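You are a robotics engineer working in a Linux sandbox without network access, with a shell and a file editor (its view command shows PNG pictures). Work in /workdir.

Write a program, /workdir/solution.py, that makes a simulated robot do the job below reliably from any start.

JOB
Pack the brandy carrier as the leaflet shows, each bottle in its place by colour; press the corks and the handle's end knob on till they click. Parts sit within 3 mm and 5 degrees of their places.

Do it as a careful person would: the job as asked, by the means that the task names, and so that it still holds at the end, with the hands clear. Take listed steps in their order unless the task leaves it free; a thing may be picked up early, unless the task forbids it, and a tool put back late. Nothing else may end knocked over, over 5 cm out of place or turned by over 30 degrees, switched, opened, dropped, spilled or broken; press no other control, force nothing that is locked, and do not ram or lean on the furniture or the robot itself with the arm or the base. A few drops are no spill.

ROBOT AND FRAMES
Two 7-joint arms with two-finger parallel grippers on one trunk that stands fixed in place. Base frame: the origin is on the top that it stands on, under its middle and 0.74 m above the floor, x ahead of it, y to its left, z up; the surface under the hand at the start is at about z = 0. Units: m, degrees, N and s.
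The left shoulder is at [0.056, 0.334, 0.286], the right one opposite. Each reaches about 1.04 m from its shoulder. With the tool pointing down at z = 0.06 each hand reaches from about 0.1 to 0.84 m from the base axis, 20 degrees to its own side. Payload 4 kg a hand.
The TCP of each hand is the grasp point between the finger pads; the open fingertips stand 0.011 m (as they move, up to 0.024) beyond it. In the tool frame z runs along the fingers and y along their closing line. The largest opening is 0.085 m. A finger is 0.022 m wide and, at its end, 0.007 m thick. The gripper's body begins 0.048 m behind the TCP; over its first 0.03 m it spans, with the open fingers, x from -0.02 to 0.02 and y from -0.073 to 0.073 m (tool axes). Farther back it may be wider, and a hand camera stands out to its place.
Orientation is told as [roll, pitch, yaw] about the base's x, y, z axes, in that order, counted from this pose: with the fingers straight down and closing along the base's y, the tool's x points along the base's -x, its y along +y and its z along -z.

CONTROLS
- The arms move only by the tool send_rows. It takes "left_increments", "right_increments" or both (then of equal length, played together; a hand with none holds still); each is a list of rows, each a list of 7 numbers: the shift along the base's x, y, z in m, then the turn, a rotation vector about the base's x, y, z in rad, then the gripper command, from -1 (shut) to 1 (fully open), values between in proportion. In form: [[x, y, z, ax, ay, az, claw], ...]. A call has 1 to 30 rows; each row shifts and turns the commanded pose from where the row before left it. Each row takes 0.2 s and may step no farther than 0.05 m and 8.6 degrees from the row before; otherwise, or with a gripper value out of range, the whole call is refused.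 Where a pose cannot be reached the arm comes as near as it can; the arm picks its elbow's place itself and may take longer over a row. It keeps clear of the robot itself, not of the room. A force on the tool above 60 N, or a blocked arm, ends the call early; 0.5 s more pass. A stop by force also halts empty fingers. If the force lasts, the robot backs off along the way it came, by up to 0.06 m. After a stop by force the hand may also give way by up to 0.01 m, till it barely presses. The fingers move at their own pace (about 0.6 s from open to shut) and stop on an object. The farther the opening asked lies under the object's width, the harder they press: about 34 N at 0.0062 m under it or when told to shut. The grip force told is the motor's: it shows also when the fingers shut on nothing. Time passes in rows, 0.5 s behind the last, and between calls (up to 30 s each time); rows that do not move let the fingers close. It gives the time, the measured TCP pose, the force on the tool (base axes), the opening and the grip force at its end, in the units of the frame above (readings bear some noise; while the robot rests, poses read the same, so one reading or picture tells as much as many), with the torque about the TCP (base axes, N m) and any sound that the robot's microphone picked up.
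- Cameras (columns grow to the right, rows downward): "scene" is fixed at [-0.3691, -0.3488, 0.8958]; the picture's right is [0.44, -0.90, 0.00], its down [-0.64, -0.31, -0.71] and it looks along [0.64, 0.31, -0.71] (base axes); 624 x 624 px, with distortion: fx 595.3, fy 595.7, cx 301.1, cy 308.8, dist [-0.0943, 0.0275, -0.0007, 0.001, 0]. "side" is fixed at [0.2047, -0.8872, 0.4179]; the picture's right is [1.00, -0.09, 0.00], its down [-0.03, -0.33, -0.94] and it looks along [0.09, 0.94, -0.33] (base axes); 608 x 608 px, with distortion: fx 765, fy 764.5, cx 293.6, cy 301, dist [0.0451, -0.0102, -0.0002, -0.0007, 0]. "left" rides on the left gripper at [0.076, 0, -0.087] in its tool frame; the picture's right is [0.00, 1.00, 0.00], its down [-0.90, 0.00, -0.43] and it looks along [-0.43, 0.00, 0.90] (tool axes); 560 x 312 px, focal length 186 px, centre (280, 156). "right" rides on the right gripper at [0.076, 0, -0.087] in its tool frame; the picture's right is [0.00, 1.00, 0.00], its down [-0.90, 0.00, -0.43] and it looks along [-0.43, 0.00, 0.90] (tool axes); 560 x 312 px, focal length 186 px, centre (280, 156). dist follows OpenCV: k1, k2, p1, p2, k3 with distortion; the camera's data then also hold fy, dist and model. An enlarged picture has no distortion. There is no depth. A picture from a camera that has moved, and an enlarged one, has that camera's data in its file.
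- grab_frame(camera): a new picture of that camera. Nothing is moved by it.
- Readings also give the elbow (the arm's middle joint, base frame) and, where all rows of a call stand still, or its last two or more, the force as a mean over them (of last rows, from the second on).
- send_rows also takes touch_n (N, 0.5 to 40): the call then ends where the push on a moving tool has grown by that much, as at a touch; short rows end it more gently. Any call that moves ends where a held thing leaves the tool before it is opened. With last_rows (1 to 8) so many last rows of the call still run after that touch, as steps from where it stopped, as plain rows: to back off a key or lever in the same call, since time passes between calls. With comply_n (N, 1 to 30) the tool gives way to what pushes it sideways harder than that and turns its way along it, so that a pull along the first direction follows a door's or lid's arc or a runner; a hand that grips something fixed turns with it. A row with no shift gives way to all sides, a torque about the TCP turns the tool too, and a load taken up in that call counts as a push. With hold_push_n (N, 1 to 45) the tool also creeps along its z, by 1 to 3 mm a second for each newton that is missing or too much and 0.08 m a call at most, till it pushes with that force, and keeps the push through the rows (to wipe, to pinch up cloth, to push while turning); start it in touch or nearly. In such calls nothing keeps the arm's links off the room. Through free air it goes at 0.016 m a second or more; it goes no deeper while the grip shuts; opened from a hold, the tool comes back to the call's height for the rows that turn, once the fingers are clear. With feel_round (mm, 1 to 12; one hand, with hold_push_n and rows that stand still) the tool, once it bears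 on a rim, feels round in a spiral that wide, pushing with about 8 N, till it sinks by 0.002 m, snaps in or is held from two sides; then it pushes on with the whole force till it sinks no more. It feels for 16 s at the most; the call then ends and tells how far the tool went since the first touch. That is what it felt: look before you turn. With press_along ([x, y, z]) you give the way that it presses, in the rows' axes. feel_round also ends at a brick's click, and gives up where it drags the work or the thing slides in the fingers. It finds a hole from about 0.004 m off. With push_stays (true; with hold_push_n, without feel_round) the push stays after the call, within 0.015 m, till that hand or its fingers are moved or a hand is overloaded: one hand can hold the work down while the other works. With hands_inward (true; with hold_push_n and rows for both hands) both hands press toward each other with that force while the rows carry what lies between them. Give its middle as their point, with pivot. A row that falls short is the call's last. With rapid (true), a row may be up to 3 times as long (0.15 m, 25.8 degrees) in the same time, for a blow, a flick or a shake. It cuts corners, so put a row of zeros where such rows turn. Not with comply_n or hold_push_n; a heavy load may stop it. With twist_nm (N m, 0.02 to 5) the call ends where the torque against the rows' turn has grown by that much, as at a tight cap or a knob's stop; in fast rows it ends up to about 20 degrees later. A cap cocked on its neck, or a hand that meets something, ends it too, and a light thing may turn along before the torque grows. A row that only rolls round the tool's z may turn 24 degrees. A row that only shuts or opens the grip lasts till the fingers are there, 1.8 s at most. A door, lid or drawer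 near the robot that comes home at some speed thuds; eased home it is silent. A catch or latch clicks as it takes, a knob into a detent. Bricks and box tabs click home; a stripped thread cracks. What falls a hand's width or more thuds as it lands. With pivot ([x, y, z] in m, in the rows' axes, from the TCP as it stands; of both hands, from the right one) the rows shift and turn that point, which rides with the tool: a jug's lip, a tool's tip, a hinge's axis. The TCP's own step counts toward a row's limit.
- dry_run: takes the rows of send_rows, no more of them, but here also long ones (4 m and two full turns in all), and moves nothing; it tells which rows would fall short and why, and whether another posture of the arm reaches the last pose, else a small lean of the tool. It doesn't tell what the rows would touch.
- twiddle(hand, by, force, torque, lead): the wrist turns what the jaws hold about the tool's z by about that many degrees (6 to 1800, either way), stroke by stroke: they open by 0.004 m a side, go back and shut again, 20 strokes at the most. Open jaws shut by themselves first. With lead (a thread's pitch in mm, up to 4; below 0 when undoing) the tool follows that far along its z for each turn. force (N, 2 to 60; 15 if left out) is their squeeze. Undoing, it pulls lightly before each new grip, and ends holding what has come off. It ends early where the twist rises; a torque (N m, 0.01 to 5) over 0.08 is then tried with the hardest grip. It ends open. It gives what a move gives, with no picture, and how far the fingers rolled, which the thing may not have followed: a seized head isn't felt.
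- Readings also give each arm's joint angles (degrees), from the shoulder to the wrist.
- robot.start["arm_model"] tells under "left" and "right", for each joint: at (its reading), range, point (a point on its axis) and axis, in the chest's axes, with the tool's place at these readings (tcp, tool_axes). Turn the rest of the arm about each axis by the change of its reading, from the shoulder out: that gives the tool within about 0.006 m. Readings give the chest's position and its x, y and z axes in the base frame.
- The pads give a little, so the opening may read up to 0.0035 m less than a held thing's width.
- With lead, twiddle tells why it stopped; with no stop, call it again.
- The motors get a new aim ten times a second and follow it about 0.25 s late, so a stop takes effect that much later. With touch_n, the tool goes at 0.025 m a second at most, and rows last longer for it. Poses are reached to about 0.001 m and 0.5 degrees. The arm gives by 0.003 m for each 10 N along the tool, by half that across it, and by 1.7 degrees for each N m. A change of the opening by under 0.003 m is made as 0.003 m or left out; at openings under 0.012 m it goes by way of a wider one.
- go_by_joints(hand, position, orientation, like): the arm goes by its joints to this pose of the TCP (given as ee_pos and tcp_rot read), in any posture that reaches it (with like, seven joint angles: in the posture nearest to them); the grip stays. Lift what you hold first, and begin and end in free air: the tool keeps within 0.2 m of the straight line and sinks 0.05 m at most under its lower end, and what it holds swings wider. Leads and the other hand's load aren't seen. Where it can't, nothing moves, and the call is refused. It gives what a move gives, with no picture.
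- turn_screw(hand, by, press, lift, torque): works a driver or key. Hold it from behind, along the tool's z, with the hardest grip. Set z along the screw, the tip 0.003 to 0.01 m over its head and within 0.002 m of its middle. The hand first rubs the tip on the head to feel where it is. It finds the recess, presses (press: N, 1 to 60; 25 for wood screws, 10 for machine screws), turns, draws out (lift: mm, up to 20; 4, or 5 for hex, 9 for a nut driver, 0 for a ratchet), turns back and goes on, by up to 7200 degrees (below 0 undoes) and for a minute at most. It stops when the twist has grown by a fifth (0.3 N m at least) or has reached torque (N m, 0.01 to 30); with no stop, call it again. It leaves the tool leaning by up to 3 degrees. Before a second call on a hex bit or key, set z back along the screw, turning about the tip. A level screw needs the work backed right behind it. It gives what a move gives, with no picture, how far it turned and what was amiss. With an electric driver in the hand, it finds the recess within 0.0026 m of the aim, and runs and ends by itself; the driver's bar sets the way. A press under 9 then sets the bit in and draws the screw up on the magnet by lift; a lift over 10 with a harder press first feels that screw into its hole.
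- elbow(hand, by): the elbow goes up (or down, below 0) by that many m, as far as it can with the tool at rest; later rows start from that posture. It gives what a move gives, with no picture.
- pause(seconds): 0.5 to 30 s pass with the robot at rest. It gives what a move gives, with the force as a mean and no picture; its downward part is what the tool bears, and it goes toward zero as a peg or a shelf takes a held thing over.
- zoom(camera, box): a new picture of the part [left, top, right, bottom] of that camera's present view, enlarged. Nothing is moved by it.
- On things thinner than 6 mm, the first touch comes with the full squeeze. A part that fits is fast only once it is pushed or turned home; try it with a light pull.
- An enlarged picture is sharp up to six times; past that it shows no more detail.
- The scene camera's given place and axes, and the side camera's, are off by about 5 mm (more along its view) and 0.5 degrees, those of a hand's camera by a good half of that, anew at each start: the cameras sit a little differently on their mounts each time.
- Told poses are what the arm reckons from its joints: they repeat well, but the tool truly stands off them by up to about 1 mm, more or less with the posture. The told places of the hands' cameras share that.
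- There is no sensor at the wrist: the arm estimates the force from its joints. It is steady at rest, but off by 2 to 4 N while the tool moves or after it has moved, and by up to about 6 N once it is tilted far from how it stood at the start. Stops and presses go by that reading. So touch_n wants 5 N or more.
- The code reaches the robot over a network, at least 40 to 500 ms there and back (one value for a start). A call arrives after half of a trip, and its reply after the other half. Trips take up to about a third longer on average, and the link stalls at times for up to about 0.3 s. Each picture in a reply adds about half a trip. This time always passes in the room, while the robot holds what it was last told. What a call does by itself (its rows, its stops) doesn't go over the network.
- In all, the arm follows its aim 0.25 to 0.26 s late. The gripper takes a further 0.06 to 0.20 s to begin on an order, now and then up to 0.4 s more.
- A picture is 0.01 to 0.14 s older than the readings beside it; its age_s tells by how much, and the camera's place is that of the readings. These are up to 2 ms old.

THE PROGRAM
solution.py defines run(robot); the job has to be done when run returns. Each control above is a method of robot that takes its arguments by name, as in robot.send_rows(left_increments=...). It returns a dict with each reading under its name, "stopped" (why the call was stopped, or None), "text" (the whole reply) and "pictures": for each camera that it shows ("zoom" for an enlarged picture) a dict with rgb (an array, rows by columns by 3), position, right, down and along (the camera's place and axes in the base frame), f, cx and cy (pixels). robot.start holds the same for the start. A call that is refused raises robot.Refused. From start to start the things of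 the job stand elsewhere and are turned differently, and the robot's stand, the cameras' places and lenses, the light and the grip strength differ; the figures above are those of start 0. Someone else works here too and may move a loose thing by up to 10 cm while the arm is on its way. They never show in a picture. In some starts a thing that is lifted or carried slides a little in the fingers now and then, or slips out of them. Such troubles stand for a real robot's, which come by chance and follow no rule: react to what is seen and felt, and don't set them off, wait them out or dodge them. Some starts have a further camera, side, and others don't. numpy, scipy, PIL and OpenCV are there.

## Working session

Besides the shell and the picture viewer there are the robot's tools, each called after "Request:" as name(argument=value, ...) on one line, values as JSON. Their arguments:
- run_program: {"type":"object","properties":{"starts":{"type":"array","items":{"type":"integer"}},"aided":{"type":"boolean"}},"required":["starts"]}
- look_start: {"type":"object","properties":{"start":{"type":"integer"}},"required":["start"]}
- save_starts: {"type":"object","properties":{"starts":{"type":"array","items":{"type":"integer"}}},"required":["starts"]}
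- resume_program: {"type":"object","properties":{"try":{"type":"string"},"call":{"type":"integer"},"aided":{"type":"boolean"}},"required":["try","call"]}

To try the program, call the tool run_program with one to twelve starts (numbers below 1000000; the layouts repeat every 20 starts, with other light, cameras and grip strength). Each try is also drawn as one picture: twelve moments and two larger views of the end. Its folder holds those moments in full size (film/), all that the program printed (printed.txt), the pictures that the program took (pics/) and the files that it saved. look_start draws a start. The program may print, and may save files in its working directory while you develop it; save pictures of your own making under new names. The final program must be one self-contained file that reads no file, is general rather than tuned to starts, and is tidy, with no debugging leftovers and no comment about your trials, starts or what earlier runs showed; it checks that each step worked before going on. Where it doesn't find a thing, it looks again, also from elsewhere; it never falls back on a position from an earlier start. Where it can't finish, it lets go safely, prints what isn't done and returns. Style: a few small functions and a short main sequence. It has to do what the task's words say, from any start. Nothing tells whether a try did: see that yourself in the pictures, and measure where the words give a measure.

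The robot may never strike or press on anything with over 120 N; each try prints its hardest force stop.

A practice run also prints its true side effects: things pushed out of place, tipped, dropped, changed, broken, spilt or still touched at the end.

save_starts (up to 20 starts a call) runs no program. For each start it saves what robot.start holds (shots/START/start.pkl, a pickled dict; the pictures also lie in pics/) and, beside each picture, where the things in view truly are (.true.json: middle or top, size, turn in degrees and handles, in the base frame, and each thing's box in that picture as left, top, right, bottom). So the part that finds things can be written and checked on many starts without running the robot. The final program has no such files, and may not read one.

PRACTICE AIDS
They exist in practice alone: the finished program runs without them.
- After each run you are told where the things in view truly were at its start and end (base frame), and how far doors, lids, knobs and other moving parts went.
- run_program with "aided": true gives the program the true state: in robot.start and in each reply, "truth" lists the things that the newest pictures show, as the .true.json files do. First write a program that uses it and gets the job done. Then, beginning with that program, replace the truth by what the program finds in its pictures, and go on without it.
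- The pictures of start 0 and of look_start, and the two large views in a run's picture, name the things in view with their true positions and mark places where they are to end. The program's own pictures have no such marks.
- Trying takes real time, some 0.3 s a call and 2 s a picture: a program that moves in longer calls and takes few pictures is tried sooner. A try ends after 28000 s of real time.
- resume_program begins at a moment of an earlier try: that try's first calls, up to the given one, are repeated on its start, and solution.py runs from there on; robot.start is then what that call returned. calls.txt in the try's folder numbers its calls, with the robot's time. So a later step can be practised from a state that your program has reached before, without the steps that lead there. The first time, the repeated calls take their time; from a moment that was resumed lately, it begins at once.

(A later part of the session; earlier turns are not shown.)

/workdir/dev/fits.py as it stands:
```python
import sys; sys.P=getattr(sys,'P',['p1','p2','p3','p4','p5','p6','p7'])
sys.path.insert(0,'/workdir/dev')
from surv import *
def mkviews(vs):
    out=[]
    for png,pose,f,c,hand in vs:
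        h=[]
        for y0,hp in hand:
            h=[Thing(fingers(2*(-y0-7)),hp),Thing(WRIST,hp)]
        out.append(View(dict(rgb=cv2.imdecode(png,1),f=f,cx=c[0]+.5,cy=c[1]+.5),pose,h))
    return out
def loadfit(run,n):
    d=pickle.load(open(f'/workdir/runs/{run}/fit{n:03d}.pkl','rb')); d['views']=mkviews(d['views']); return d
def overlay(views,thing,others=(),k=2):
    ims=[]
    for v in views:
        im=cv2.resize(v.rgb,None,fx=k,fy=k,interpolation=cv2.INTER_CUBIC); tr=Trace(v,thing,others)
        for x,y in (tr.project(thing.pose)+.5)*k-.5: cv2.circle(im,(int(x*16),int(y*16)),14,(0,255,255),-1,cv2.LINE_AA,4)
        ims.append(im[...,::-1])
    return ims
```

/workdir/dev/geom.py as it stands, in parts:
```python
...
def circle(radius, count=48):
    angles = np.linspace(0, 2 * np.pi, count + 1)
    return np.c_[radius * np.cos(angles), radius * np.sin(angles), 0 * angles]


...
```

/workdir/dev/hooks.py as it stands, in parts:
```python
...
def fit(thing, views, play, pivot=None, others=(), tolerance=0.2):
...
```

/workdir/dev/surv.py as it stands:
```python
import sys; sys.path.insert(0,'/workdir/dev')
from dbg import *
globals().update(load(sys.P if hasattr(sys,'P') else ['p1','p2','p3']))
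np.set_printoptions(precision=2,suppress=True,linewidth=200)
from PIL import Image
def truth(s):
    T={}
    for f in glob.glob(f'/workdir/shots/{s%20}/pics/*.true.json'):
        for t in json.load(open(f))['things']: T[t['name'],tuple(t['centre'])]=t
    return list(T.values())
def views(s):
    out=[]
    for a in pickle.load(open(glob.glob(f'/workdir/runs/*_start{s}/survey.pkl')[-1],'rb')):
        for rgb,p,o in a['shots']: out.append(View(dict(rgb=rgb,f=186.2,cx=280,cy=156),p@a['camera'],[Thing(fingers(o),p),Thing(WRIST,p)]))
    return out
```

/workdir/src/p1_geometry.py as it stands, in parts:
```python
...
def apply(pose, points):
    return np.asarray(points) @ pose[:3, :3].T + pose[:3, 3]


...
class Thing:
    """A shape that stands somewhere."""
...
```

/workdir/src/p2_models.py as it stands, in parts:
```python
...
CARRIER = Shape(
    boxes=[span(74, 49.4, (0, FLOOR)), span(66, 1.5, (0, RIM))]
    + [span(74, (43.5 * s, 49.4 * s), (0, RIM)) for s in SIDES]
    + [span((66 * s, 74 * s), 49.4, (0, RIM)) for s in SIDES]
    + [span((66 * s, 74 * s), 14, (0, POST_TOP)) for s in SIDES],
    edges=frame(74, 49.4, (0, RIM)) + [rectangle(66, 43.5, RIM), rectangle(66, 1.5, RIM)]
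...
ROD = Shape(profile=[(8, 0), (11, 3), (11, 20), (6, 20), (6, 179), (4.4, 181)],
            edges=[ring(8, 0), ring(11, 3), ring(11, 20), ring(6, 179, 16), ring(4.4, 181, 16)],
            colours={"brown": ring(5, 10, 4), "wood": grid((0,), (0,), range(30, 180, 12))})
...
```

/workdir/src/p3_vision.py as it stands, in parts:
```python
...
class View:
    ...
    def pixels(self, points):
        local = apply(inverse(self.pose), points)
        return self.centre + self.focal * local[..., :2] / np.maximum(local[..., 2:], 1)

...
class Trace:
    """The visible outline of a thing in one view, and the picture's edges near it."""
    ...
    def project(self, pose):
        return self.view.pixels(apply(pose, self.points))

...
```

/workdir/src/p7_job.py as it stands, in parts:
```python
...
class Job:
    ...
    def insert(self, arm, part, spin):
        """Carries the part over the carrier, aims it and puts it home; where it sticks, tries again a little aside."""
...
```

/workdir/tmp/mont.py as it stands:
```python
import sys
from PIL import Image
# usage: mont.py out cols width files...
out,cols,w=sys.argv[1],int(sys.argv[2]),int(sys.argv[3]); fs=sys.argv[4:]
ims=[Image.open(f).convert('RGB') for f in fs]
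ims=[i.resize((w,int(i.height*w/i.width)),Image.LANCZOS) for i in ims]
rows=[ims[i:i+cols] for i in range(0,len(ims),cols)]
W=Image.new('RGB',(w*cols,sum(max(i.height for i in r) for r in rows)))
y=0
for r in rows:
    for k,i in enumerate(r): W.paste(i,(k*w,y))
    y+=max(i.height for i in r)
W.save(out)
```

```bash
cd /workdir; for s in 5 7 8 11 12; do echo == $s; grep -h -B1 "touch_n': 36" runs/011_start$s/log.txt | grep -v "^--" | sed -e 's/stopped in row/SR/; s/the force on the tool changed by as mu//; s/{.touch_n.: \([0-9]*\)}/T\1/' | cut -c1-170 | head -14; done; sed -n 580,589p runs/011_start5/log.txt | cut -c1-200
```

```text
== 5
  946.2 l n1 T7 -> [291.3 145.6 152.2] h-57.2 t0.4 err[-0.3  0.8  7.9  0.   0.   0. ] F[-1. -1.  2.] w23.8 g37 e24 SR 1:  
  948.8 l n1 T36 -> [292.5 144.5 143.7] h-57.3 t0.8 err[ 1.2 -1.1  9.5 -0.2 -0.4 -0.1] F[-3. -0. 24.] w23.0 g37 e25  heard: snap
  981.8 l n1 T7 -> [292.3 100.2 152.1] h-87.2 t-1.2 err[0.3 0.2 7.3 0.1 0.1 0. ] F[-1. -3.  2.] w23.8 g37 e43 SR 1:  
  984.4 l n1 T36 -> [293.   98.8 144.1] h-87.1 t-0.9 err[ 0.7 -1.4 10.  -0.3 -0.2  0.1] F[-3. -1. 23.] w23.0 g37 e45  heard: snap
  1025.2 l n1 T7 -> [298.   64.5 151.1] h62.8 t-19.9 err[-0.1 -1.2  6.8  0.   0.   0. ] F[-0. -1.  0.] w24.1 g37 e6 SR 1:  
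  1027.7 l n1 T36 -> [299.4  64.  141.5] h62.6 t-20.3 err[ 1.4 -0.5  8.4 -0.5 -0.1 -0.2] F[-5. -2. 21.] w23.8 g37 e7  heard: snap
  1075.6 r n1 T7 -> [248.1 150.5 151.8] h62.6 t-9.9 err[0.1 0.1 7.4 0.  0.  0. ] F[0. 0. 1.] w23.8 g37 e77 SR 1:  
  1078.2 r n1 T36 -> [248.5 151.7 147.1] h62.2 t-9.6 err[ 0.4  1.2 13.3  0.2 -0.2 -0.4] F[-0. -3. 24.] w23.8 g37 e77  heard: snap
  1131.2 l n1 T7 -> [248.8 100.2 151.4] h-42.4 t0.8 err[-0.1 -0.1  6.5  0.1  0.1 -0. ] F[-1. -1.  0.] w24.1 g37 e17 SR 1:  
  1133.8 l n1 T36 -> [250.3  98.1 142.3] h-42.3 t1.4 err[ 1.5 -2.1  8.9 -0.2 -0.6  0.1] F[-2.  2. 21.] w23.8 g37 e17  heard: snap
  1331.3 r n1 T7 -> [259.7  56.5 152.8] h113.9 t-19.0 err[ 0.4  0.1  7.8 -0.   0.1 -0. ] F[-0.  0.  2.] w23.8 g37 e115 SR 1:  
  1333.9 r n1 T36 -> [259.4  57.5 146.3] h113.8 t-18.8 err[-0.3  1.  11.5  0.3 -0.3 -0.1] F[-0. -2. 26.] w23.8 g37 e115  heard: snap
== 7
  487.7 r n1 T7 -> [402.   21.2 152. ] h105.7 t8.1 err[0.9 0.8 8.3 0.1 0.  0. ] F[-1. -1.  1.] w23.5 g34 e41 SR 1:  
  490.2 r n1 T36 -> [403.2  21.9 146.6] h105.7 t8.5 err[ 1.2  0.7 12.6  0.5 -0.3 -0.1] F[-1. -4. 21.] w23.5 g35 e41  heard: snap
  518.9 r n1 T7 -> [401.9 -21.2 152.4] h90.6 t-0.1 err[ 0.6 -0.1  7.5  0.4  0.4 -0. ] F[ 0. -2.  1.] w23.5 g35 e22 SR 1:  
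  521.3 r n1 T36 -> [403.4 -19.4 146.3] h90.6 t0.3 err[ 1.5  1.8 11.9  0.4 -0.4 -0. ] F[-2. -4. 22.] w23.5 g35 e24  heard: snap
  554.0 r n1 T7 -> [403.2 -60.5 150.8] h75.0 t-9.6 err[ 0.5 -0.8  7.2 -0.1  0.  -0. ] F[ 0. -3.  2.] w24.0 g35 e14 SR 1:  
  556.5 r n1 T36 -> [404.2 -58.7 143.7] h75.1 t-9.3 err[ 1.   1.8 10.9  0.2 -0.4  0. ] F[-1. -4. 20.] w23.5 g35 e14  heard: snap
  586.5 r n1 T7 -> [355.8  23.2 152.3] h45.1 t8.9 err[0.5 0.1 7.4 0.  0.  0. ] F[ 4. -0.  2.] w23.5 g34 e4 SR 1:  
  589.0 r n1 T36 -> [356.5  24.5 146.6] h45.1 t9.7 err[ 0.7  1.3 12.3  0.6 -0.5  0. ] F[ 1. -3. 22.] w23.5 g35 e4  heard: snap
  639.8 l n1 T7 -> [357.7 -22.4 152.1] h-45.2 t2.5 err[-0.2  0.2  6.9  0.1  0.1  0.1] F[-0.  0.  2.] w24.0 g35 e43 SR 1:  
  642.2 l n1 T36 -> [358.9 -24.8 145.9] h-45.4 t3.3 err[ 1.2 -2.4 11.8 -0.6 -0.6 -0.2] F[-4.  3. 22.] w23.5 g35 e43  heard: snap
  672.4 l n1 T7 -> [356.7 -65.4 152.1] h-44.5 t10.6 err[ 0.5  0.3  7.9 -0.  -0.   0.1] F[-1.  2.  1.] w24.0 g35 e38 SR 1:  
  674.8 l n1 T36 -> [358.3 -66.9 145.2] h-44.4 t11.4 err[ 1.6 -1.5 11.1 -0.4 -0.7  0. ] F[-2.  5. 20.] w24.0 g35 e37  heard: snap
== 8
  569.2 r n1 T7 -> [326.3  44.1 151.9] h121.5 t1.6 err[ 0.   0.1  8.1 -0.2 -0.   0. ] F[-2. -1.  2.] w24.1 g27 e91 SR 1:  
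  571.8 r n1 T36 -> [326.6  45.6 143.4] h121.6 t1.8 err[ 0.3  1.5  9.5  0.4 -0.2  0.1] F[-3. -3. 22.] w23.7 g27 e91  heard: snap
  614.4 r n1 T7 -> [327.5   5.1 151.5] h91.3 t-17.7 err[ 0.4  0.   7.9 -0.1 -0.   0. ] F[-1. -0.  3.] w23.7 g27 e67 SR 1:  
  617.0 r n1 T36 -> [327.5   7.  143.9] h91.3 t-17.6 err[ 0.   1.9 10.4  0.1 -0.3 -0. ] F[-4. -2. 23.] w23.7 g27 e67  heard: snap
  669.0 l n1 T7 -> [328.5 -44.2 152.4] h256.6 t9.2 err[ 0.2 -0.6  7.7  0.   0.   0. ] F[-0.  0. -0.] w23.7 g27 e96 SR 1:  
  671.7 l n1 T36 -> [329.2 -46.  144.1] h256.5 t9.6 err[ 0.7 -1.8  9.7 -0.5 -0.3 -0. ] F[-2.  2. 19.] w23.7 g27 e96  heard: snap
  714.7 l n1 T7 -> [278.   40.6 150.7] h226.5 t-9.8 err[-0.4  0.4  7.4  0.  -0.  -0.1] F[-1. -0. -0.] w23.7 g26 e61 SR 1:  
  717.3 l n1 T36 -> [278.5  39.2 141.6] h226.5 t-9.9 err[ 0.5 -1.4  8.9 -0.1 -0.3  0. ] F[-3.  1. 19.] w23.1 g26 e62  heard: snap
  751.6 l n1 T7 -> [281.8  -1.6 151.8] h-43.9 t2.4 err[-0.4 -0.3  6.9  0.1  0.1  0. ] F[1. 0. 0.] w23.7 g26 e32 SR 1:  
  754.3 l n1 T36 -> [283.4  -3.9 143. ] h-44.0 t3.0 err[ 1.6 -2.3  9.2 -0.5 -0.4 -0.1] F[-2.  2. 20.] w23.7 g27 e32  heard: snap
  808.9 r n1 T7 -> [279.8 -43.5 152. ] h136.3 t-9.8 err[0.6 0.5 8.2 0.  0.  0. ] F[-2. -1.  2.] w24.1 g27 e122 SR 1:  
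  811.5 r n1 T36 -> [279.8 -42.8 142.3] h136.5 t-9.8 err[ 0.   0.7  8.3 -0.  -0.   0.2] F[-3. -2. 22.] w23.7 g26 e123  heard: snap
== 11
  881.4 l n1 T7 -> [366.6 118.5 151.8] h-55.6 t0.1 err[ 0.6 -0.4  8.  -0.1 -0.1  0. ] F[-0.  0.  1.] w24.1 g24 e38 SR 1:  
  883.9 l n1 T36 -> [367.8 116.8 141.3] h-55.7 t0.4 err[ 1.2 -1.7  7.5 -0.2 -0.3 -0.1] F[-2. -0. 17.] w23.5 g24 e39  heard: snap
  918.9 l n1 T7 -> [370.7  74.6 152.2] h-85.5 t-0.1 err[ 0.7 -0.2  8.6 -0.   0.1  0. ] F[0. 0. 1.] w24.1 g24 e59 SR 1:  
  921.4 l n1 T36 -> [371.7  73.3 141.3] h-85.5 t0.1 err[ 1.  -1.3  7.1 -0.2 -0.3 -0. ] F[-2.  1. 17.] w23.5 g23 e61  heard: snap
  970.5 r n1 T7 -> [373.   29.1 150.9] h64.5 t-0.2 err[ 0.2  0.1  7.5  0.3 -0.3  0. ] F[-1. -2.  1.] w24.1 g24 e63 SR 1:  
  973.0 r n1 T36 -> [374.1  30.4 142.2] h64.5 t0.3 err[ 1.1  1.3  9.3  0.4 -0.4 -0. ] F[ 2. -2. 19.] w23.5 g24 e64  
  1088.0 l n1 T7 -> [374.9  33.4 151.7] h259.1 t10.1 err[ 0.7 -0.1  8.8 -0.1  0.  -0. ] F[-0.  1. -0.] w24.1 g23 e84 SR 1:  
  1090.5 l n1 T36 -> [375.7  32.2 142.2] h258.9 t10.3 err[ 0.8 -1.2  8.5 -0.2 -0.2 -0.2] F[-3.  1. 16.] w23.5 g24 e85  heard: snap
  1141.3 r n1 T7 -> [321.6 114.2 151.7] h49.2 t9.4 err[ 0.   0.4  8.5  0.2 -0.2  0.1] F[-1. -0.  4.] w24.1 g24 e90 SR 1:  
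  1143.8 r n1 T36 -> [322.3 115.4 142.3] h49.1 t10.0 err[ 0.7  1.2  8.6  0.5 -0.4 -0.1] F[ 1. -2. 19.] w23.5 g24 e89  heard: snap
  1177.5 r n1 T7 -> [325.   69.2 152. ] h49.7 t3.3 err[-0.1  0.2  7.6 -0.1 -0.  -0. ] F[ 1. -2.  4.] w24.1 g24 e97 SR 1:  
  1180.0 r n1 T36 -> [326.1  71.  143. ] h49.7 t4.0 err[ 1.1  1.8  9.   0.5 -0.5  0. ] F[-0. -0. 18.] w23.5 g24 e96  
  1308.9 r n1 T7 -> [325.7  71.2 151.8] h49.6 t2.4 err[-0.1  0.4  7.2  0.   0.   0. ] F[ 0. -1.  3.] w23.5 g24 e56 SR 1:  
  1311.5 r n1 T36 -> [327.1  72.8 143.9] h49.6 t3.1 err[ 1.4  1.6 10.1  0.5 -0.5  0. ] F[-1. -2. 18.] w23.1 g24 e56  
== 12
  901.1 r n1 T7 -> [403.   79.6 151.9] h107.0 t11.1 err[ 0.7 -0.3  9.6  0.  -0.1 -0. ] F[ 0. -0.  3.] w23.6 g21 e51 SR 1:  
  903.7 r n1 T36 -> [403.6  81.4 143.8] h107.1 t11.1 err[ 0.6  1.8  9.9  0.1 -0.4  0.1] F[-2. -3. 20.] w23.6 g21 e52  heard: snap
  936.5 r n1 T7 -> [402.1  37.1 151.1] h46.9 t-0.0 err[ 0.6  0.5  7.7  0.1 -0.1  0. ] F[-1.  1.  3.] w23.6 g20 e3 SR 1:  
  939.0 r n1 T36 -> [403.6  38.8 143.4] h46.9 t0.5 err[ 1.5  1.7 10.3  0.4 -0.3 -0. ] F[-2. -1. 19.] w23.2 g21 e3  heard: snap
  971.6 r n1 T7 -> [405.7  -3.3 151.8] h77.4 t-9.5 err[0.4 0.3 8.1 0.  0.  0. ] F[-1. -0.  4.] w23.6 g21 e18 SR 1:  
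  974.2 r n1 T36 -> [406.6  -2.2 142.9] h77.5 t-9.2 err[ 0.9  1.1  9.1  0.2 -0.3  0. ] F[-3. -1. 21.] w23.6 g21 e18  heard: snap
  1239.7 r n1 T7 -> [358.2  36.9 152.2] h47.4 t2.6 err[-0.2  0.3  8.   0.2 -0.3 -0. ] F[-1.  0.  4.] w24.0 g21 e35 SR 1:  
  1242.2 r n1 T36 -> [359.8  38.2 143.5] h47.4 t3.2 err[ 1.6  1.3  9.3  0.4 -0.4  0. ] F[-2. -1. 19.] w23.6 g20 e34  heard: snap
  fit127 carrier share 0.68 d[-0.13 -0.48  0.36  0.    0.    0.01] at [270.18 101.72   0.3 ] yaw -87.7 cpu 0.6
  fit128 green bottle share 0.65 d[-0.07  1.42 -0.01  0.    0.   -0.  ] at [250.95  55.97   8.29] yaw -87.7 cpu 0.2
  fit129 green bottle's cork share 0.82 d[-1.09  0.16 -0.06  0.1   1.8  -0.09] at [250.28  55.18 132.77] yaw -12.9 cpu 0.3
  1167.5 l n1  -> [259.7  48.3 171.5] h-42.0 t-29.6 err[-0.2  0.2  0.9 -0.3  0.5  0.5] F[-3. -2.  1.] w24.1 g37 e37  
push_home left green bottle's cork 
  1169.1 l n1 {'touch_n': 7} -> [259.8  48.  168.3] h-42.3 t-29.4 err[ 0.1 -0.3 25.7  0.2 -0.4 -0.2] F[-1. -1. -0.] w24.1 g36 e37 stopped in row 4: the force on the tool changed by as mu 
  1170.1 l n1 {'touch_n': 7} -> [260.3  49.1 170.2] h-42.2 t-29.4 err[ 0.4  1.  -0.4 -0.1  0.1  0.4] F[-1. -1. -1.] w24.1 g37 e37  
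  fit130 carrier share 0.71 d[0.46 1.5  0.11 0.   0.   1.07] at [271.7  101.32   0.41] yaw -86.6 cpu 0.6
  fit131 green bottle share 0.59 d[-0.13  1.14 -0.03  0.    0.   -0.  ] at [253.04  55.26   8.38] yaw -86.6 cpu 0.2
  fit132 green bottle's cork share 0.88 d[-0.64  0.01  0.17  0.13  0.89 -0.07] at [251.61  56.94 133.55] yaw -12.4 cpu 0.3
```

```bash
cd /workdir; python3 tmp/mont.py tmp/m.png 2 800 runs/011_start5/fit130.jpg runs/011_start5/fit132.jpg; grep -n "^pack green bottle's" -A3 runs/011_start5/log.txt | cut -c1-200; sed -n 300,311p runs/011_start9/log.txt | cut -c1-250; sed -n 428,441p runs/011_start6/log.txt | cut -c1-200; grep -n "^pack rod" -A32 runs/011_start10/log.txt | cut -c1-200
```

```text
565:pack green bottle's cork
566-plan green bottle's cork  
567-  plan left pick [ 87.6 -36.4  35.2] h-30.0 t-30.0 put [256.4  49.6 148.7] h-42.7 t-30.0 cpu 5.5
568-take left green bottle's cork 
--
628:pack green bottle's cork
629-plan green bottle's cork  
630-  plan right pick [ 89.8 -37.5  36.4] h-15.0 t-20.0 put [260.4  56.8 149.9] h113.6 t-20.0 cpu 16.0
631-  1292.8 l n31  -> [259.8 489.7 380.1] h40.3 t9.9 err[-0.2 -0.3  0.1 -0.3 -0.1  0.3] F[-1. -2. -3.] w34.6 g0 e111  
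  fit64 purple bottle share 0.89 d[-0.24  0.11  0.51 -0.07 -0.06  0.09] at [363.03 -27.66   8.51] yaw -96.5 cpu 0.2
pack yellow bottle
plan yellow bottle  
  plan right pick [144.  216.  122.5] h30.0 t0.0 put [357.7 -72.6 130.5] h38.4 t0.0 cpu 0.6
  616.9 l n37  -> [260.2 490.  379.6] h40.3 t10.2 err[ 0.2 -0.  -0.4  0.1 -0.2  0.3] F[1. 1. 0.] w30.1 g0 e42  
take right yellow bottle 
  618.1 r n1  -> [ 259.7 -489.3  379.5] h-39.9 t9.6 err[0.4 0.2 0.3 0.  0.  0. ] F[-1. -1. -2.] w45.1 g0 e60  
  632.4 r n46  -> [143.7 215.9 167.3] h30.0 t0.1 err[-0.3 -0.1 -0.2  0.1 -0.1  0. ] F[-2.  2. -1.] w45.1 g0 e58  
  fit65 yellow bottle share 0.80 d[-5.35  5.87  0.77  0.    0.   -0.09] at [138.65 221.87   0.77] yaw -0.1 cpu 0.2
  637.5 r n7  -> [139.  222.  240.8] h30.0 t0.1 err[ 0.4  0.1 72.5  0.  -0.1  0.1] F[-3.  2. -1.] w45.1 g0 e54 out of reachout of reach right hand out of reach, approached as far as the arm can: row 15 (row 15: the arm would meet the other arm; short
TROUBLE in take: the right hand stopped on its way: out of reachout of reach
TROUBLE in pack: the right hand stopped on its way: out of reachout of reach
  813.5 r n3 {'touch_n': 7} -> [ 400.9 -394.2   41.8] h270.0 t-30.2 err[-0.1  0.7 -0.4  0.2 -0.2  0.1] F[0. 0. 0.] w46.4 g0 e147  
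  815.2 r n1  -> [ 400.9 -394.3   43.1] h270.0 t-30.2 err[ 0.  -0.1  1.3  0.   0.   0. ] F[-0.  2.  0.] w21.6 g22 e147  
insert right rod 
  819.9 r n16  -> [ 420.8 -187.5  210.8] h269.9 t-30.0 err[-0.3 -0.4 -0.3 -0.2  0.2 -0.3] F[-1.  0. -1.] w21.6 g22 e87  
  fit89 carrier share 0.70 d[-1.65  0.66  0.12  0.    0.    0.08] at [421.7   83.18   0.12] yaw -89.9 cpu 0.3
  fit90 rod share 0.88 d[-1.03  0.07  1.01 -0.05 -0.07 -0.05] at [ 420.91 -183.3   194.06] yaw -0.1 cpu 0.2
  821.8 r n1  -> [ 423.1 -186.8  211.2] h-89.6 t-30.3 err[ 0.9  0.1 -0.4  0.2 -0.1  0.3] F[-1.  1. -1.] w21.6 g22 e88  
  824.4 r n1 {'touch_n': 7} -> [ 421.4 -186.3  169.1] h270.0 t-30.3 err[-0.8  0.6  0.5  0.2  0.  -0.2] F[-1.  0. -1.] w21.6 g22 e98  
  fit91 carrier share 0.45 d[-0.24  0.05  0.09  0.    0.   -0.06] at [421.74  83.43   0.21] yaw -89.9 cpu 0.6
  fit92 rod share 0.84 d[ 0.09  0.05  0.12 -0.01 -0.57  0.01] at [ 421.95 -181.67  152.75] yaw -0.0 cpu 0.3
  827.2 r n1  -> [ 422.3 -186.7  168.4] h-89.9 t-29.5 err[ 0.3 -0.1 -0.4 -0.1 -0.1 -0.1] F[-0.  2.  1.] w21.6 g22 e98  
  829.1 r n1 {'touch_n': 7} -> [ 422.9 -169.5  168.6] h-90.0 t-29.3 err[   1.1 -122.9   -0.2   -0.3   -0.1   -0.1] F[-0.  2. -1.] w21.6 g22 e96 stopped in row 6: the force on the tool changed by as mu
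TROUBLE in insert: the right hand stopped on its way: stopped in row 6 (right hand): the force on the tool changed by as much as was asked; the commanded pose now lies on the row's line, as far along 
TROUBLE in pack: the right hand stopped on its way: stopped in row 6 (right hand): the force on the tool changed by as much as was asked; the commanded pose now lies on the row's line, as far along as
420:pack rod
421-plan rod  
422-  plan right pick [ 500.  -443.4   42.2] h-90.0 t-25.0 put [281.4 -96.7 168.2] h269.3 t-25.0 cpu 0.2
423-take right rod 
424-  835.0 r n1  -> [257.4 -44.2 178. ] h134.1 t-1.1 err[-0.1  0.2 -0.4 -0.1  0.  -0. ] F[-1. -0. -1.] w46.0 g0 e70  
425-  845.8 r n34  -> [ 500.8 -443.    87.4] h269.9 t-25.1 err[ 0.8  0.3  0.2  0.1 -0.1 -0.1] F[-1. -1.  0.] w46.0 g0 e46  
426-  fit99 rod share 0.94 d[-0.16  2.27  1.3  -0.    0.    0.03] at [ 499.84 -439.23   27.3 ] yaw 0.0 cpu 0.2
427-  850.0 r n3 {'touch_n': 7} -> [ 499.9 -441.1   43.7] h269.9 t-24.7 err[ 0.   0.   0.2 -0.3  0.2 -0.2] F[-2.  0.  0.] w46.0 g0 e46  
428-  851.5 r n1  -> [ 499.9 -441.2   43.9] h269.8 t-24.7 err[ 0.  -0.1  0.2 -0.  -0.1 -0. ] F[-2.  0.  0.] w21.6 g27 e46  
429-insert right rod 
430-  856.6 r n16  -> [ 280.3 -268.1  211.1] h269.2 t-24.6 err[ 0.8 -0.3 -0.5 -0.1 -0.1  0.1] F[-1. -1. -1.] w21.6 g27 e6  
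431-  fit100 carrier share 0.48 d[-3.21 -0.85  0.71  0.    0.   -0.09] at [281.74   2.9    0.71] yaw -90.8 cpu 0.3
432-  fit101 rod share 0.88 d[-0.42  0.05  0.83  0.06 -0.24  0.16] at [ 280.26 -265.61  193.51] yaw -0.7 cpu 0.2
433-  858.9 r n1  -> [ 277.7 -265.5  213. ] h269.2 t-24.6 err[-0.6 -0.3  0.2  0.1 -0.2 -0.1] F[-1. -0.  1.] w21.6 g27 e7  
434-  861.6 r n1 {'touch_n': 7} -> [ 279.  -265.6  169.2] h269.3 t-24.3 err[ 0.7 -0.4 -0.6 -0.2  0.3  0. ] F[-1. -1.  0.] w21.6 g26 e4  
435-  fit102 carrier share 0.51 d[0.44 0.24 0.43 0.   0.   0.07] at [281.97   2.45   1.14] yaw -90.7 cpu 0.6
436-  fit103 rod share 0.90 d[ 0.07  0.06 -0.   -0.   -0.    0.04] at [ 278.64 -262.71  152.54] yaw -0.7 cpu 0.3
437-  865.1 r n1  -> [ 278.7 -265.   171.1] h269.2 t-24.2 err[-0.2  0.7  0.8 -0.3  0.2 -0.1] F[-1. -1. -0.] w21.6 g26 e4  
438-  871.8 r n1 {'touch_n': 7} -> [ 281.2 -125.5  170.9] h269.2 t-24.9 err[ 0.7  0.2  0.6  0.4 -0.2 -0.1] F[-2. -1. -0.] w21.6 g27 e7  
439-  fit104 carrier share 0.74 d[ 1.37 -0.22 -0.73  0.    0.    0.03] at [281.73   1.09   0.41] yaw -90.7 cpu 0.5
440-  fit105 rod share 0.84 d[-0.24 -0.05  0.39 -0.04 -0.3  -0.12] at [ 281.15 -122.79  152.98] yaw -0.7 cpu 0.3
441-  875.5 r n1  -> [ 280.6 -126.8  170.3] h269.1 t-24.0 err[ 0.3  0.6  0.4 -0.2 -0.3 -0.2] F[-1. -1. -1.] w21.6 g26 e7  
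442-push_home right rod 
443-  879.7 r n1 {'touch_n': 7} -> [280.6 -97.  169.8] h269.2 t-24.0 err[-0.4 -1.2 -0.5  0.  -0.   0.1] F[-2. -0.  0.] w21.6 g27 e8  
444-release right
445-  881.2 r n1  -> [280.6 -97.2 169.8] h269.1 t-24.0 err[ 0.  -0.2  0.  -0.   0.  -0.1] F[-2. -0.  0.] w31.6 g0 e8  
446-  883.1 r n1  -> [280.8 -96.5 215. ] h269.1 t-23.9 err[ 0.2  0.7  0.2 -0.1  0.  -0. ] F[-1.  0.  1.] w31.6 g0 e6  
447-  fit106 rod share 0.82 d[ 0.3   0.45 -1.89  0.59  0.18  0.02] at [280.92 -95.3  151.55] yaw -0.8 cpu 0.2
448-pack knob
449-plan knob  
450-  plan left pick [ 500.  -179.1   44.3] h-90.0 t8.0 put [282.8  92.  172.8] h269.3 t8.0 cpu 0.2
451-  892.6 r n28  -> [ 259.5 -490.   379.6] h-39.8 t10.2 err[-0.5 -0.  -0.4 -0.3 -0.   0.2] F[ 0. -0. -0.] w31.6 g0 e89  
452-take left knob 
```

View /workdir/tmp/m.png

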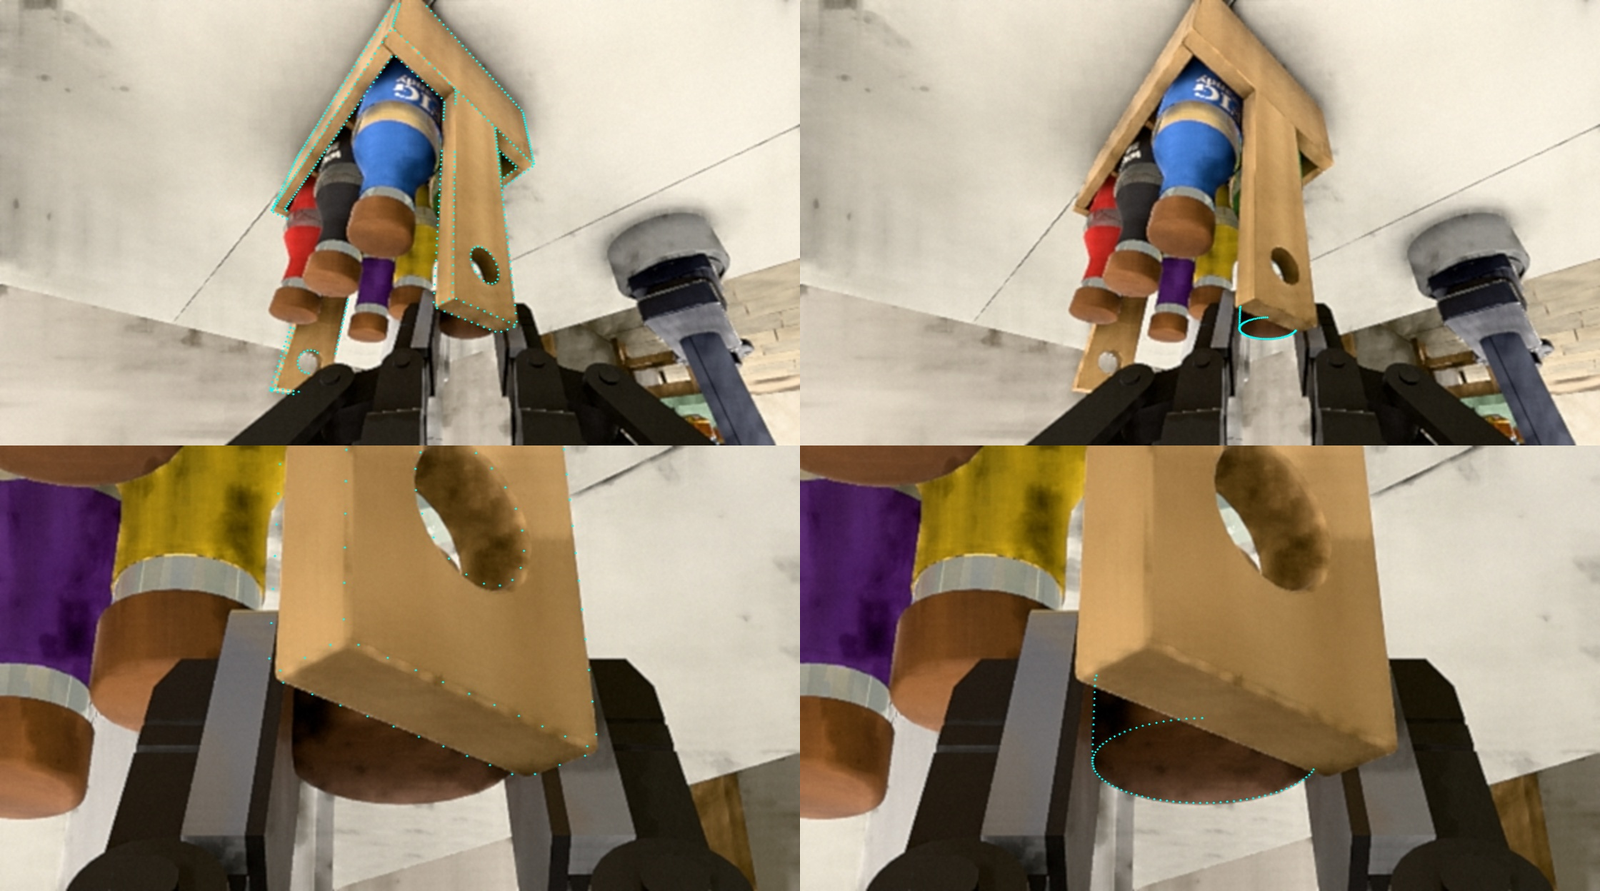

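```bash
cd /workdir; grep -h -B3 "^  [0-9.]* [lr] .*held thing" runs/009*/log.txt runs/010*/log.txt runs/011*/log.txt | cut -c1-230; cat > tmp/t2.py <<'EOF'
import sys; sys.path.insert(0,'/workdir/dev')
from layout import *
for s in (12,15,16):
    print([t for t in truth(s) if t['name']=='cork' and t['centre'][2]<.012])
EOF
python3 tmp/t2.py; grep -n "stock" runs/011_start5/log.txt | grep -v "take_stock" | cut -c1-330 | sed -n 2,4p; ls runs/011_start5 | grep -v "^fit"
```

```text
  468.1 r n1 {'touch_n': 7} -> [ 382.7 -268.3   35.4] h15.0 t-10.0 err[-0.   0.4  0.1 -0.1 -0.  -0. ] F[ 0. -1.  2.] w48.0 g0 e9  right joints allow a turn about the tool's z of: [250.0, -240.0] | head pan, tilt: [4.5, 60.4]
  469.3 r n1  -> [ 382.6 -268.4   35.3] h15.0 t-10.0 err[-0.1 -0.1 -0.1  0.   0.   0. ] F[ 0. -1.  2.] w23.7 g32 e9  right joints allow a turn about the tool's z of: [250.0, -240.0] | head pan, tilt: [4.5, 60.4]
insert right red bottle's cork 
  472.1 r n19  -> [ 382.  -190.7  220.3] h2.0 t-9.9 err[  78.1 -274.2   -0.    -0.     0.2   47.3] F[-0.  0.  2.] w0.0 g26 e11 stopped in row 11 (right hand): the held thing left the tool; the commanded pose is now the measured on
--
  125.6 l n1 {'touch_n': 7} -> [ 390.4 -124.1   58.4] h179.8 t-25.0 err[-1.3  0.3 -1.1  0.5 -0.  -0. ] F[-1. -1. -2.] w26.4 g0 e100  
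  126.8 l n1  -> [ 390.4 -124.2   58.5] h179.8 t-25.0 err[ 0.  -0.1  0.1 -0.1  0.  -0. ] F[-1. -2. -2.] w2.9 g33 e100  
insert left card 
  128.0 l n24  -> [ 390.3 -124.9  162.5] h179.8 t-24.9 err[  41.8 -266.6  -75.3    0.5   -0.2 -179.9] F[ 2. -1. -3.] w0.0 g31 e102 stopped in row 4: the held thing left the tool; the comm 
--
  906.2 l n2  -> [502.3 -34.   90.1] h-89.1 t0.1 err[ 0.3  0.3 -0.6 -0.1  0.1 -0.2] F[-2. -1.  2.] w32.3 g0 e117  
  908.6 l n1 {'touch_n': 7} -> [501.4 -33.6  46.1] h-88.6 t-0.0 err[-0.6  0.7  0.4 -0.   0.1  0.3] F[ 0. -1.  2.] w32.3 g0 e120  
  909.8 l n1  -> [501.7 -34.3  49.3] h-88.6 t-0.3 err[ 0.3 -0.7  3.2  0.3 -0.3 -0. ] F[-2.  0.  6.] w18.5 g38 e121  
  910.8 l n31  -> [501.3 -34.  102.7] h-88.6 t-0.4 err[ 241.3 -524.  -277.3    5.6   11.7 -128.2] F[-0.  1. -2.] w0.0 g31 e116 stopped in row 2: the held thing left the tool; the comm 
--
  1009.6 l n3 {'touch_n': 7} -> [ 110.3 -231.8   34.9] h60.0 t-20.1 err[-0.1  0.5 -0.8 -0.2 -0.1 -0.1] F[-1.  1.  1.] w48.0 g0 e65  
  1011.0 l n1  -> [ 110.6 -231.6   35. ] h60.0 t-20.2 err[ 0.3  0.2  0.1 -0.1 -0.   0. ] F[-1.  0.  1.] w24.0 g21 e66  
insert left purple bottle's cork 
  1015.0 l n37  -> [  93.6 -181.6  260.7] h33.9 t-19.9 err[-258.4 -258.    40.5    0.1   -0.8  166.9] F[ 0. -0. -0.] w0.0 g11 e70 stopped in row 1: the held thing left the tool; the comm heard: thud
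--
  519.9 l n3 {'touch_n': 7} -> [425.4 151.5 121.9] h-29.7 t-0.2 err[-0.3 -0.1 -0.8  0.1  0.2  0.2] F[-0. -0. -1.] w45.7 g0 e2  
  521.4 l n1  -> [425.4 151.5 122.3] h-29.7 t-0.1 err[ 0.   0.   0.4  0.  -0.1 -0. ] F[ 0. -0. -1.] w20.5 g37 e2  
insert left black bottle 
  522.7 l n13  -> [425.6 151.3 222.5] h-29.7 t0.1 err[133.   48.8 -83.6  -0.1  -0.1  27.6] F[ 0.  0. -3.] w0.0 g28 e1 stopped in row 4: the held thing left the tool; the comm 
--
  679.9 l n3 {'touch_n': 7} -> [353.8 329.7 125.1] h0.2 t-10.0 err[-0.1  0.1  0.7 -0.1 -0.   0.3] F[-1.  1.  1.] w44.6 g0 e7  
  681.3 l n1  -> [353.7 329.8 125. ] h0.2 t-10.0 err[-0.1  0.1 -0.1  0.   0.   0. ] F[-1.  1.  1.] w20.5 g37 e7  
insert left purple bottle 
  682.9 l n25  -> [354.1 329.7 231.1] h0.2 t-9.8 err[110.2 186.3 -77.   -0.2  -0.1 132.3] F[-1. -1. -3.] w0.0 g19 e2 stopped in row 4: the held thing left the tool; the comm 
[{'name': 'cork', 'centre': [0.346, -0.202, 0.011], 'size': [0.024, 0.024, 0.025], 'yaw': -105.0, 'tilt': 65, 'foot_top_z': [-0.01, 0.031]}]
[{'name': 'cork', 'centre': [0.186, -0.236, 0.01], 'size': [0.024, 0.024, 0.025], 'yaw': -33.0, 'tilt': 65, 'foot_top_z': [-0.01, 0.031]}]
[{'name': 'cork', 'centre': [0.368, -0.264, 0.01], 'size': [0.024, 0.024, 0.025], 'yaw': 4.0, 'tilt': 65, 'foot_top_z': [-0.008, 0.029], 'box': [14, 86, 31, 99]}]
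180:  stock [('carrier', [270.0, 102.0]), ('card', [269.0, 124.0]), ('card', [370.0, -175.0]), ('red bottle', [396.0, 216.0]), ('black bottle', [424.0, 148.0]), ('blue bottle', [260.0, 216.0]), ('purple bottle', [352.0, 328.0]), ('yellow bottle', [244.0, 388.0]), ('green bottle', [100.0, 72.0]), ("red bottle's cork", [336.0, 72.
276:  stock [('carrier', [271.0, 102.0]), ('card', [270.0, 125.0]), ('card', [272.0, 80.0]), ('red bottle', [291.0, 148.0]), ('black bottle', [428.0, 148.0]), ('blue bottle', [260.0, 220.0]), ('purple bottle', [352.0, 328.0]), ('yellow bottle', [244.0, 388.0]), ('green bottle', [100.0, 72.0]), ("red bottle's cork", [420.0, 52.0]
358:  stock [('carrier', [271.0, 102.0]), ('card', [270.0, 125.0]), ('card', [272.0, 80.0]), ('red bottle', [291.0, 148.0]), ('black bottle', [293.0, 103.0]), ('blue bottle', [295.0, 58.0]), ('purple bottle', [356.0, 332.0]), ('yellow bottle', [244.0, 388.0]), ('green bottle', [100.0, 72.0]), ("red bottle's cork", [348.0, -32.0]
calls.txt
film
film.png
log.txt
pics
printed.txt
solution.py
survey02.pkl
survey03.pkl
survey04.pkl
survey05.pkl
survey06.pkl
survey07.pkl
survey08.pkl
```

```bash
cd /workdir; cat > tmp/t2.py <<'EOF'
import sys; sys.path.insert(0,'/workdir/dev')
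from fits import *
ims=[]
for run,n in (('011_start6',91),('011_start10',102),('011_start10',104)):
    c=loadfit(run,n); r=loadfit(run,n+1)
    for v in c['views'][:2]:
        im=cv2.resize(v.rgb,None,fx=4,fy=4,interpolation=cv2.INTER_CUBIC)
        for th,col in ((Thing(CARRIER,c['pose']),(0,255,255)),(Thing(ROD,r['pose']),(255,0,0))):
            tr=Trace(v,th,[])
            for x,y in (tr.project(th.pose)+.5)*4-.5: cv2.circle(im,(int(x*16),int(y*16)),20,col,-1,cv2.LINE_AA,4)
        x,y=((v.pixels(apply(r['pose'],[0,0,181]))+.5)*4).astype(int)
        im=np.pad(im,((300,300),(300,300),(0,0)))
        ims.append(im[y+300-260:y+300+260,x+300-260:x+300+260,::-1]); print(v.focal)
cv2.imwrite('tmp/m.png',np.vstack([np.hstack(ims[0::2]),np.hstack(ims[1::2])]))
EOF
python3 tmp/t2.py; for s in 5 6 7 8 9 10 11 12; do echo $s $(awk '/^pack /{if(n)printf "%s ",n; n=0} /^push_home.*card/{n++}' runs/011_start$s/log.txt); done; grep -h "fit.*share" runs/011*/log.txt | python3 -c "
import sys,re,collections,numpy as np
D=collections.defaultdict(list)
for l in sys.stdin:
    m=re.search(r'fit(\d+) (.*) share (\S+) d\[(.*?)\] at \[(.*?)\]',l); d=[float(x) for x in m[4].split()]; z=float(m[5].split()[2])
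    k=m[2].split()[-1]
    if d[3]==0 and d[4]==0 and (z<5 or k in('rod','knob','card') and z<30): D[k].append(float(m[3]))
for k,v in D.items(): print(k,len(v),np.sort(v)[:12],np.median(v))
"
```

```text
433.6
609.9
415.0
533.1
315.8
533.1
5 1 7 3
6 1 1
7 1 1
8 1 2
9 7 1 1
10 1 1
11 2 7 7 7
12 1 7 7 7
carrier 414 [0.31 0.36 0.38 0.41 0.44 0.44 0.45 0.45 0.45 0.46 0.46 0.46] 0.75
card 24 [0.59 0.62 0.64 0.79 0.85 0.85 0.86 0.87 0.9  0.91 0.92 0.93] 0.9550000000000001
bottle 50 [0.56 0.69 0.73 0.74 0.75 0.75 0.75 0.75 0.75 0.77 0.77 0.78] 0.795
cork 55 [0.31 0.34 0.34 0.46 0.49 0.83 0.84 0.85 0.85 0.86 0.87 0.87] 0.92
rod 9 [0.89 0.9  0.91 0.91 0.93 0.93 0.94 0.94 0.94] 0.93
knob 20 [0.81 0.81 0.81 0.85 0.85 0.86 0.88 0.88 0.88 0.88 0.88 0.89] 0.88
```

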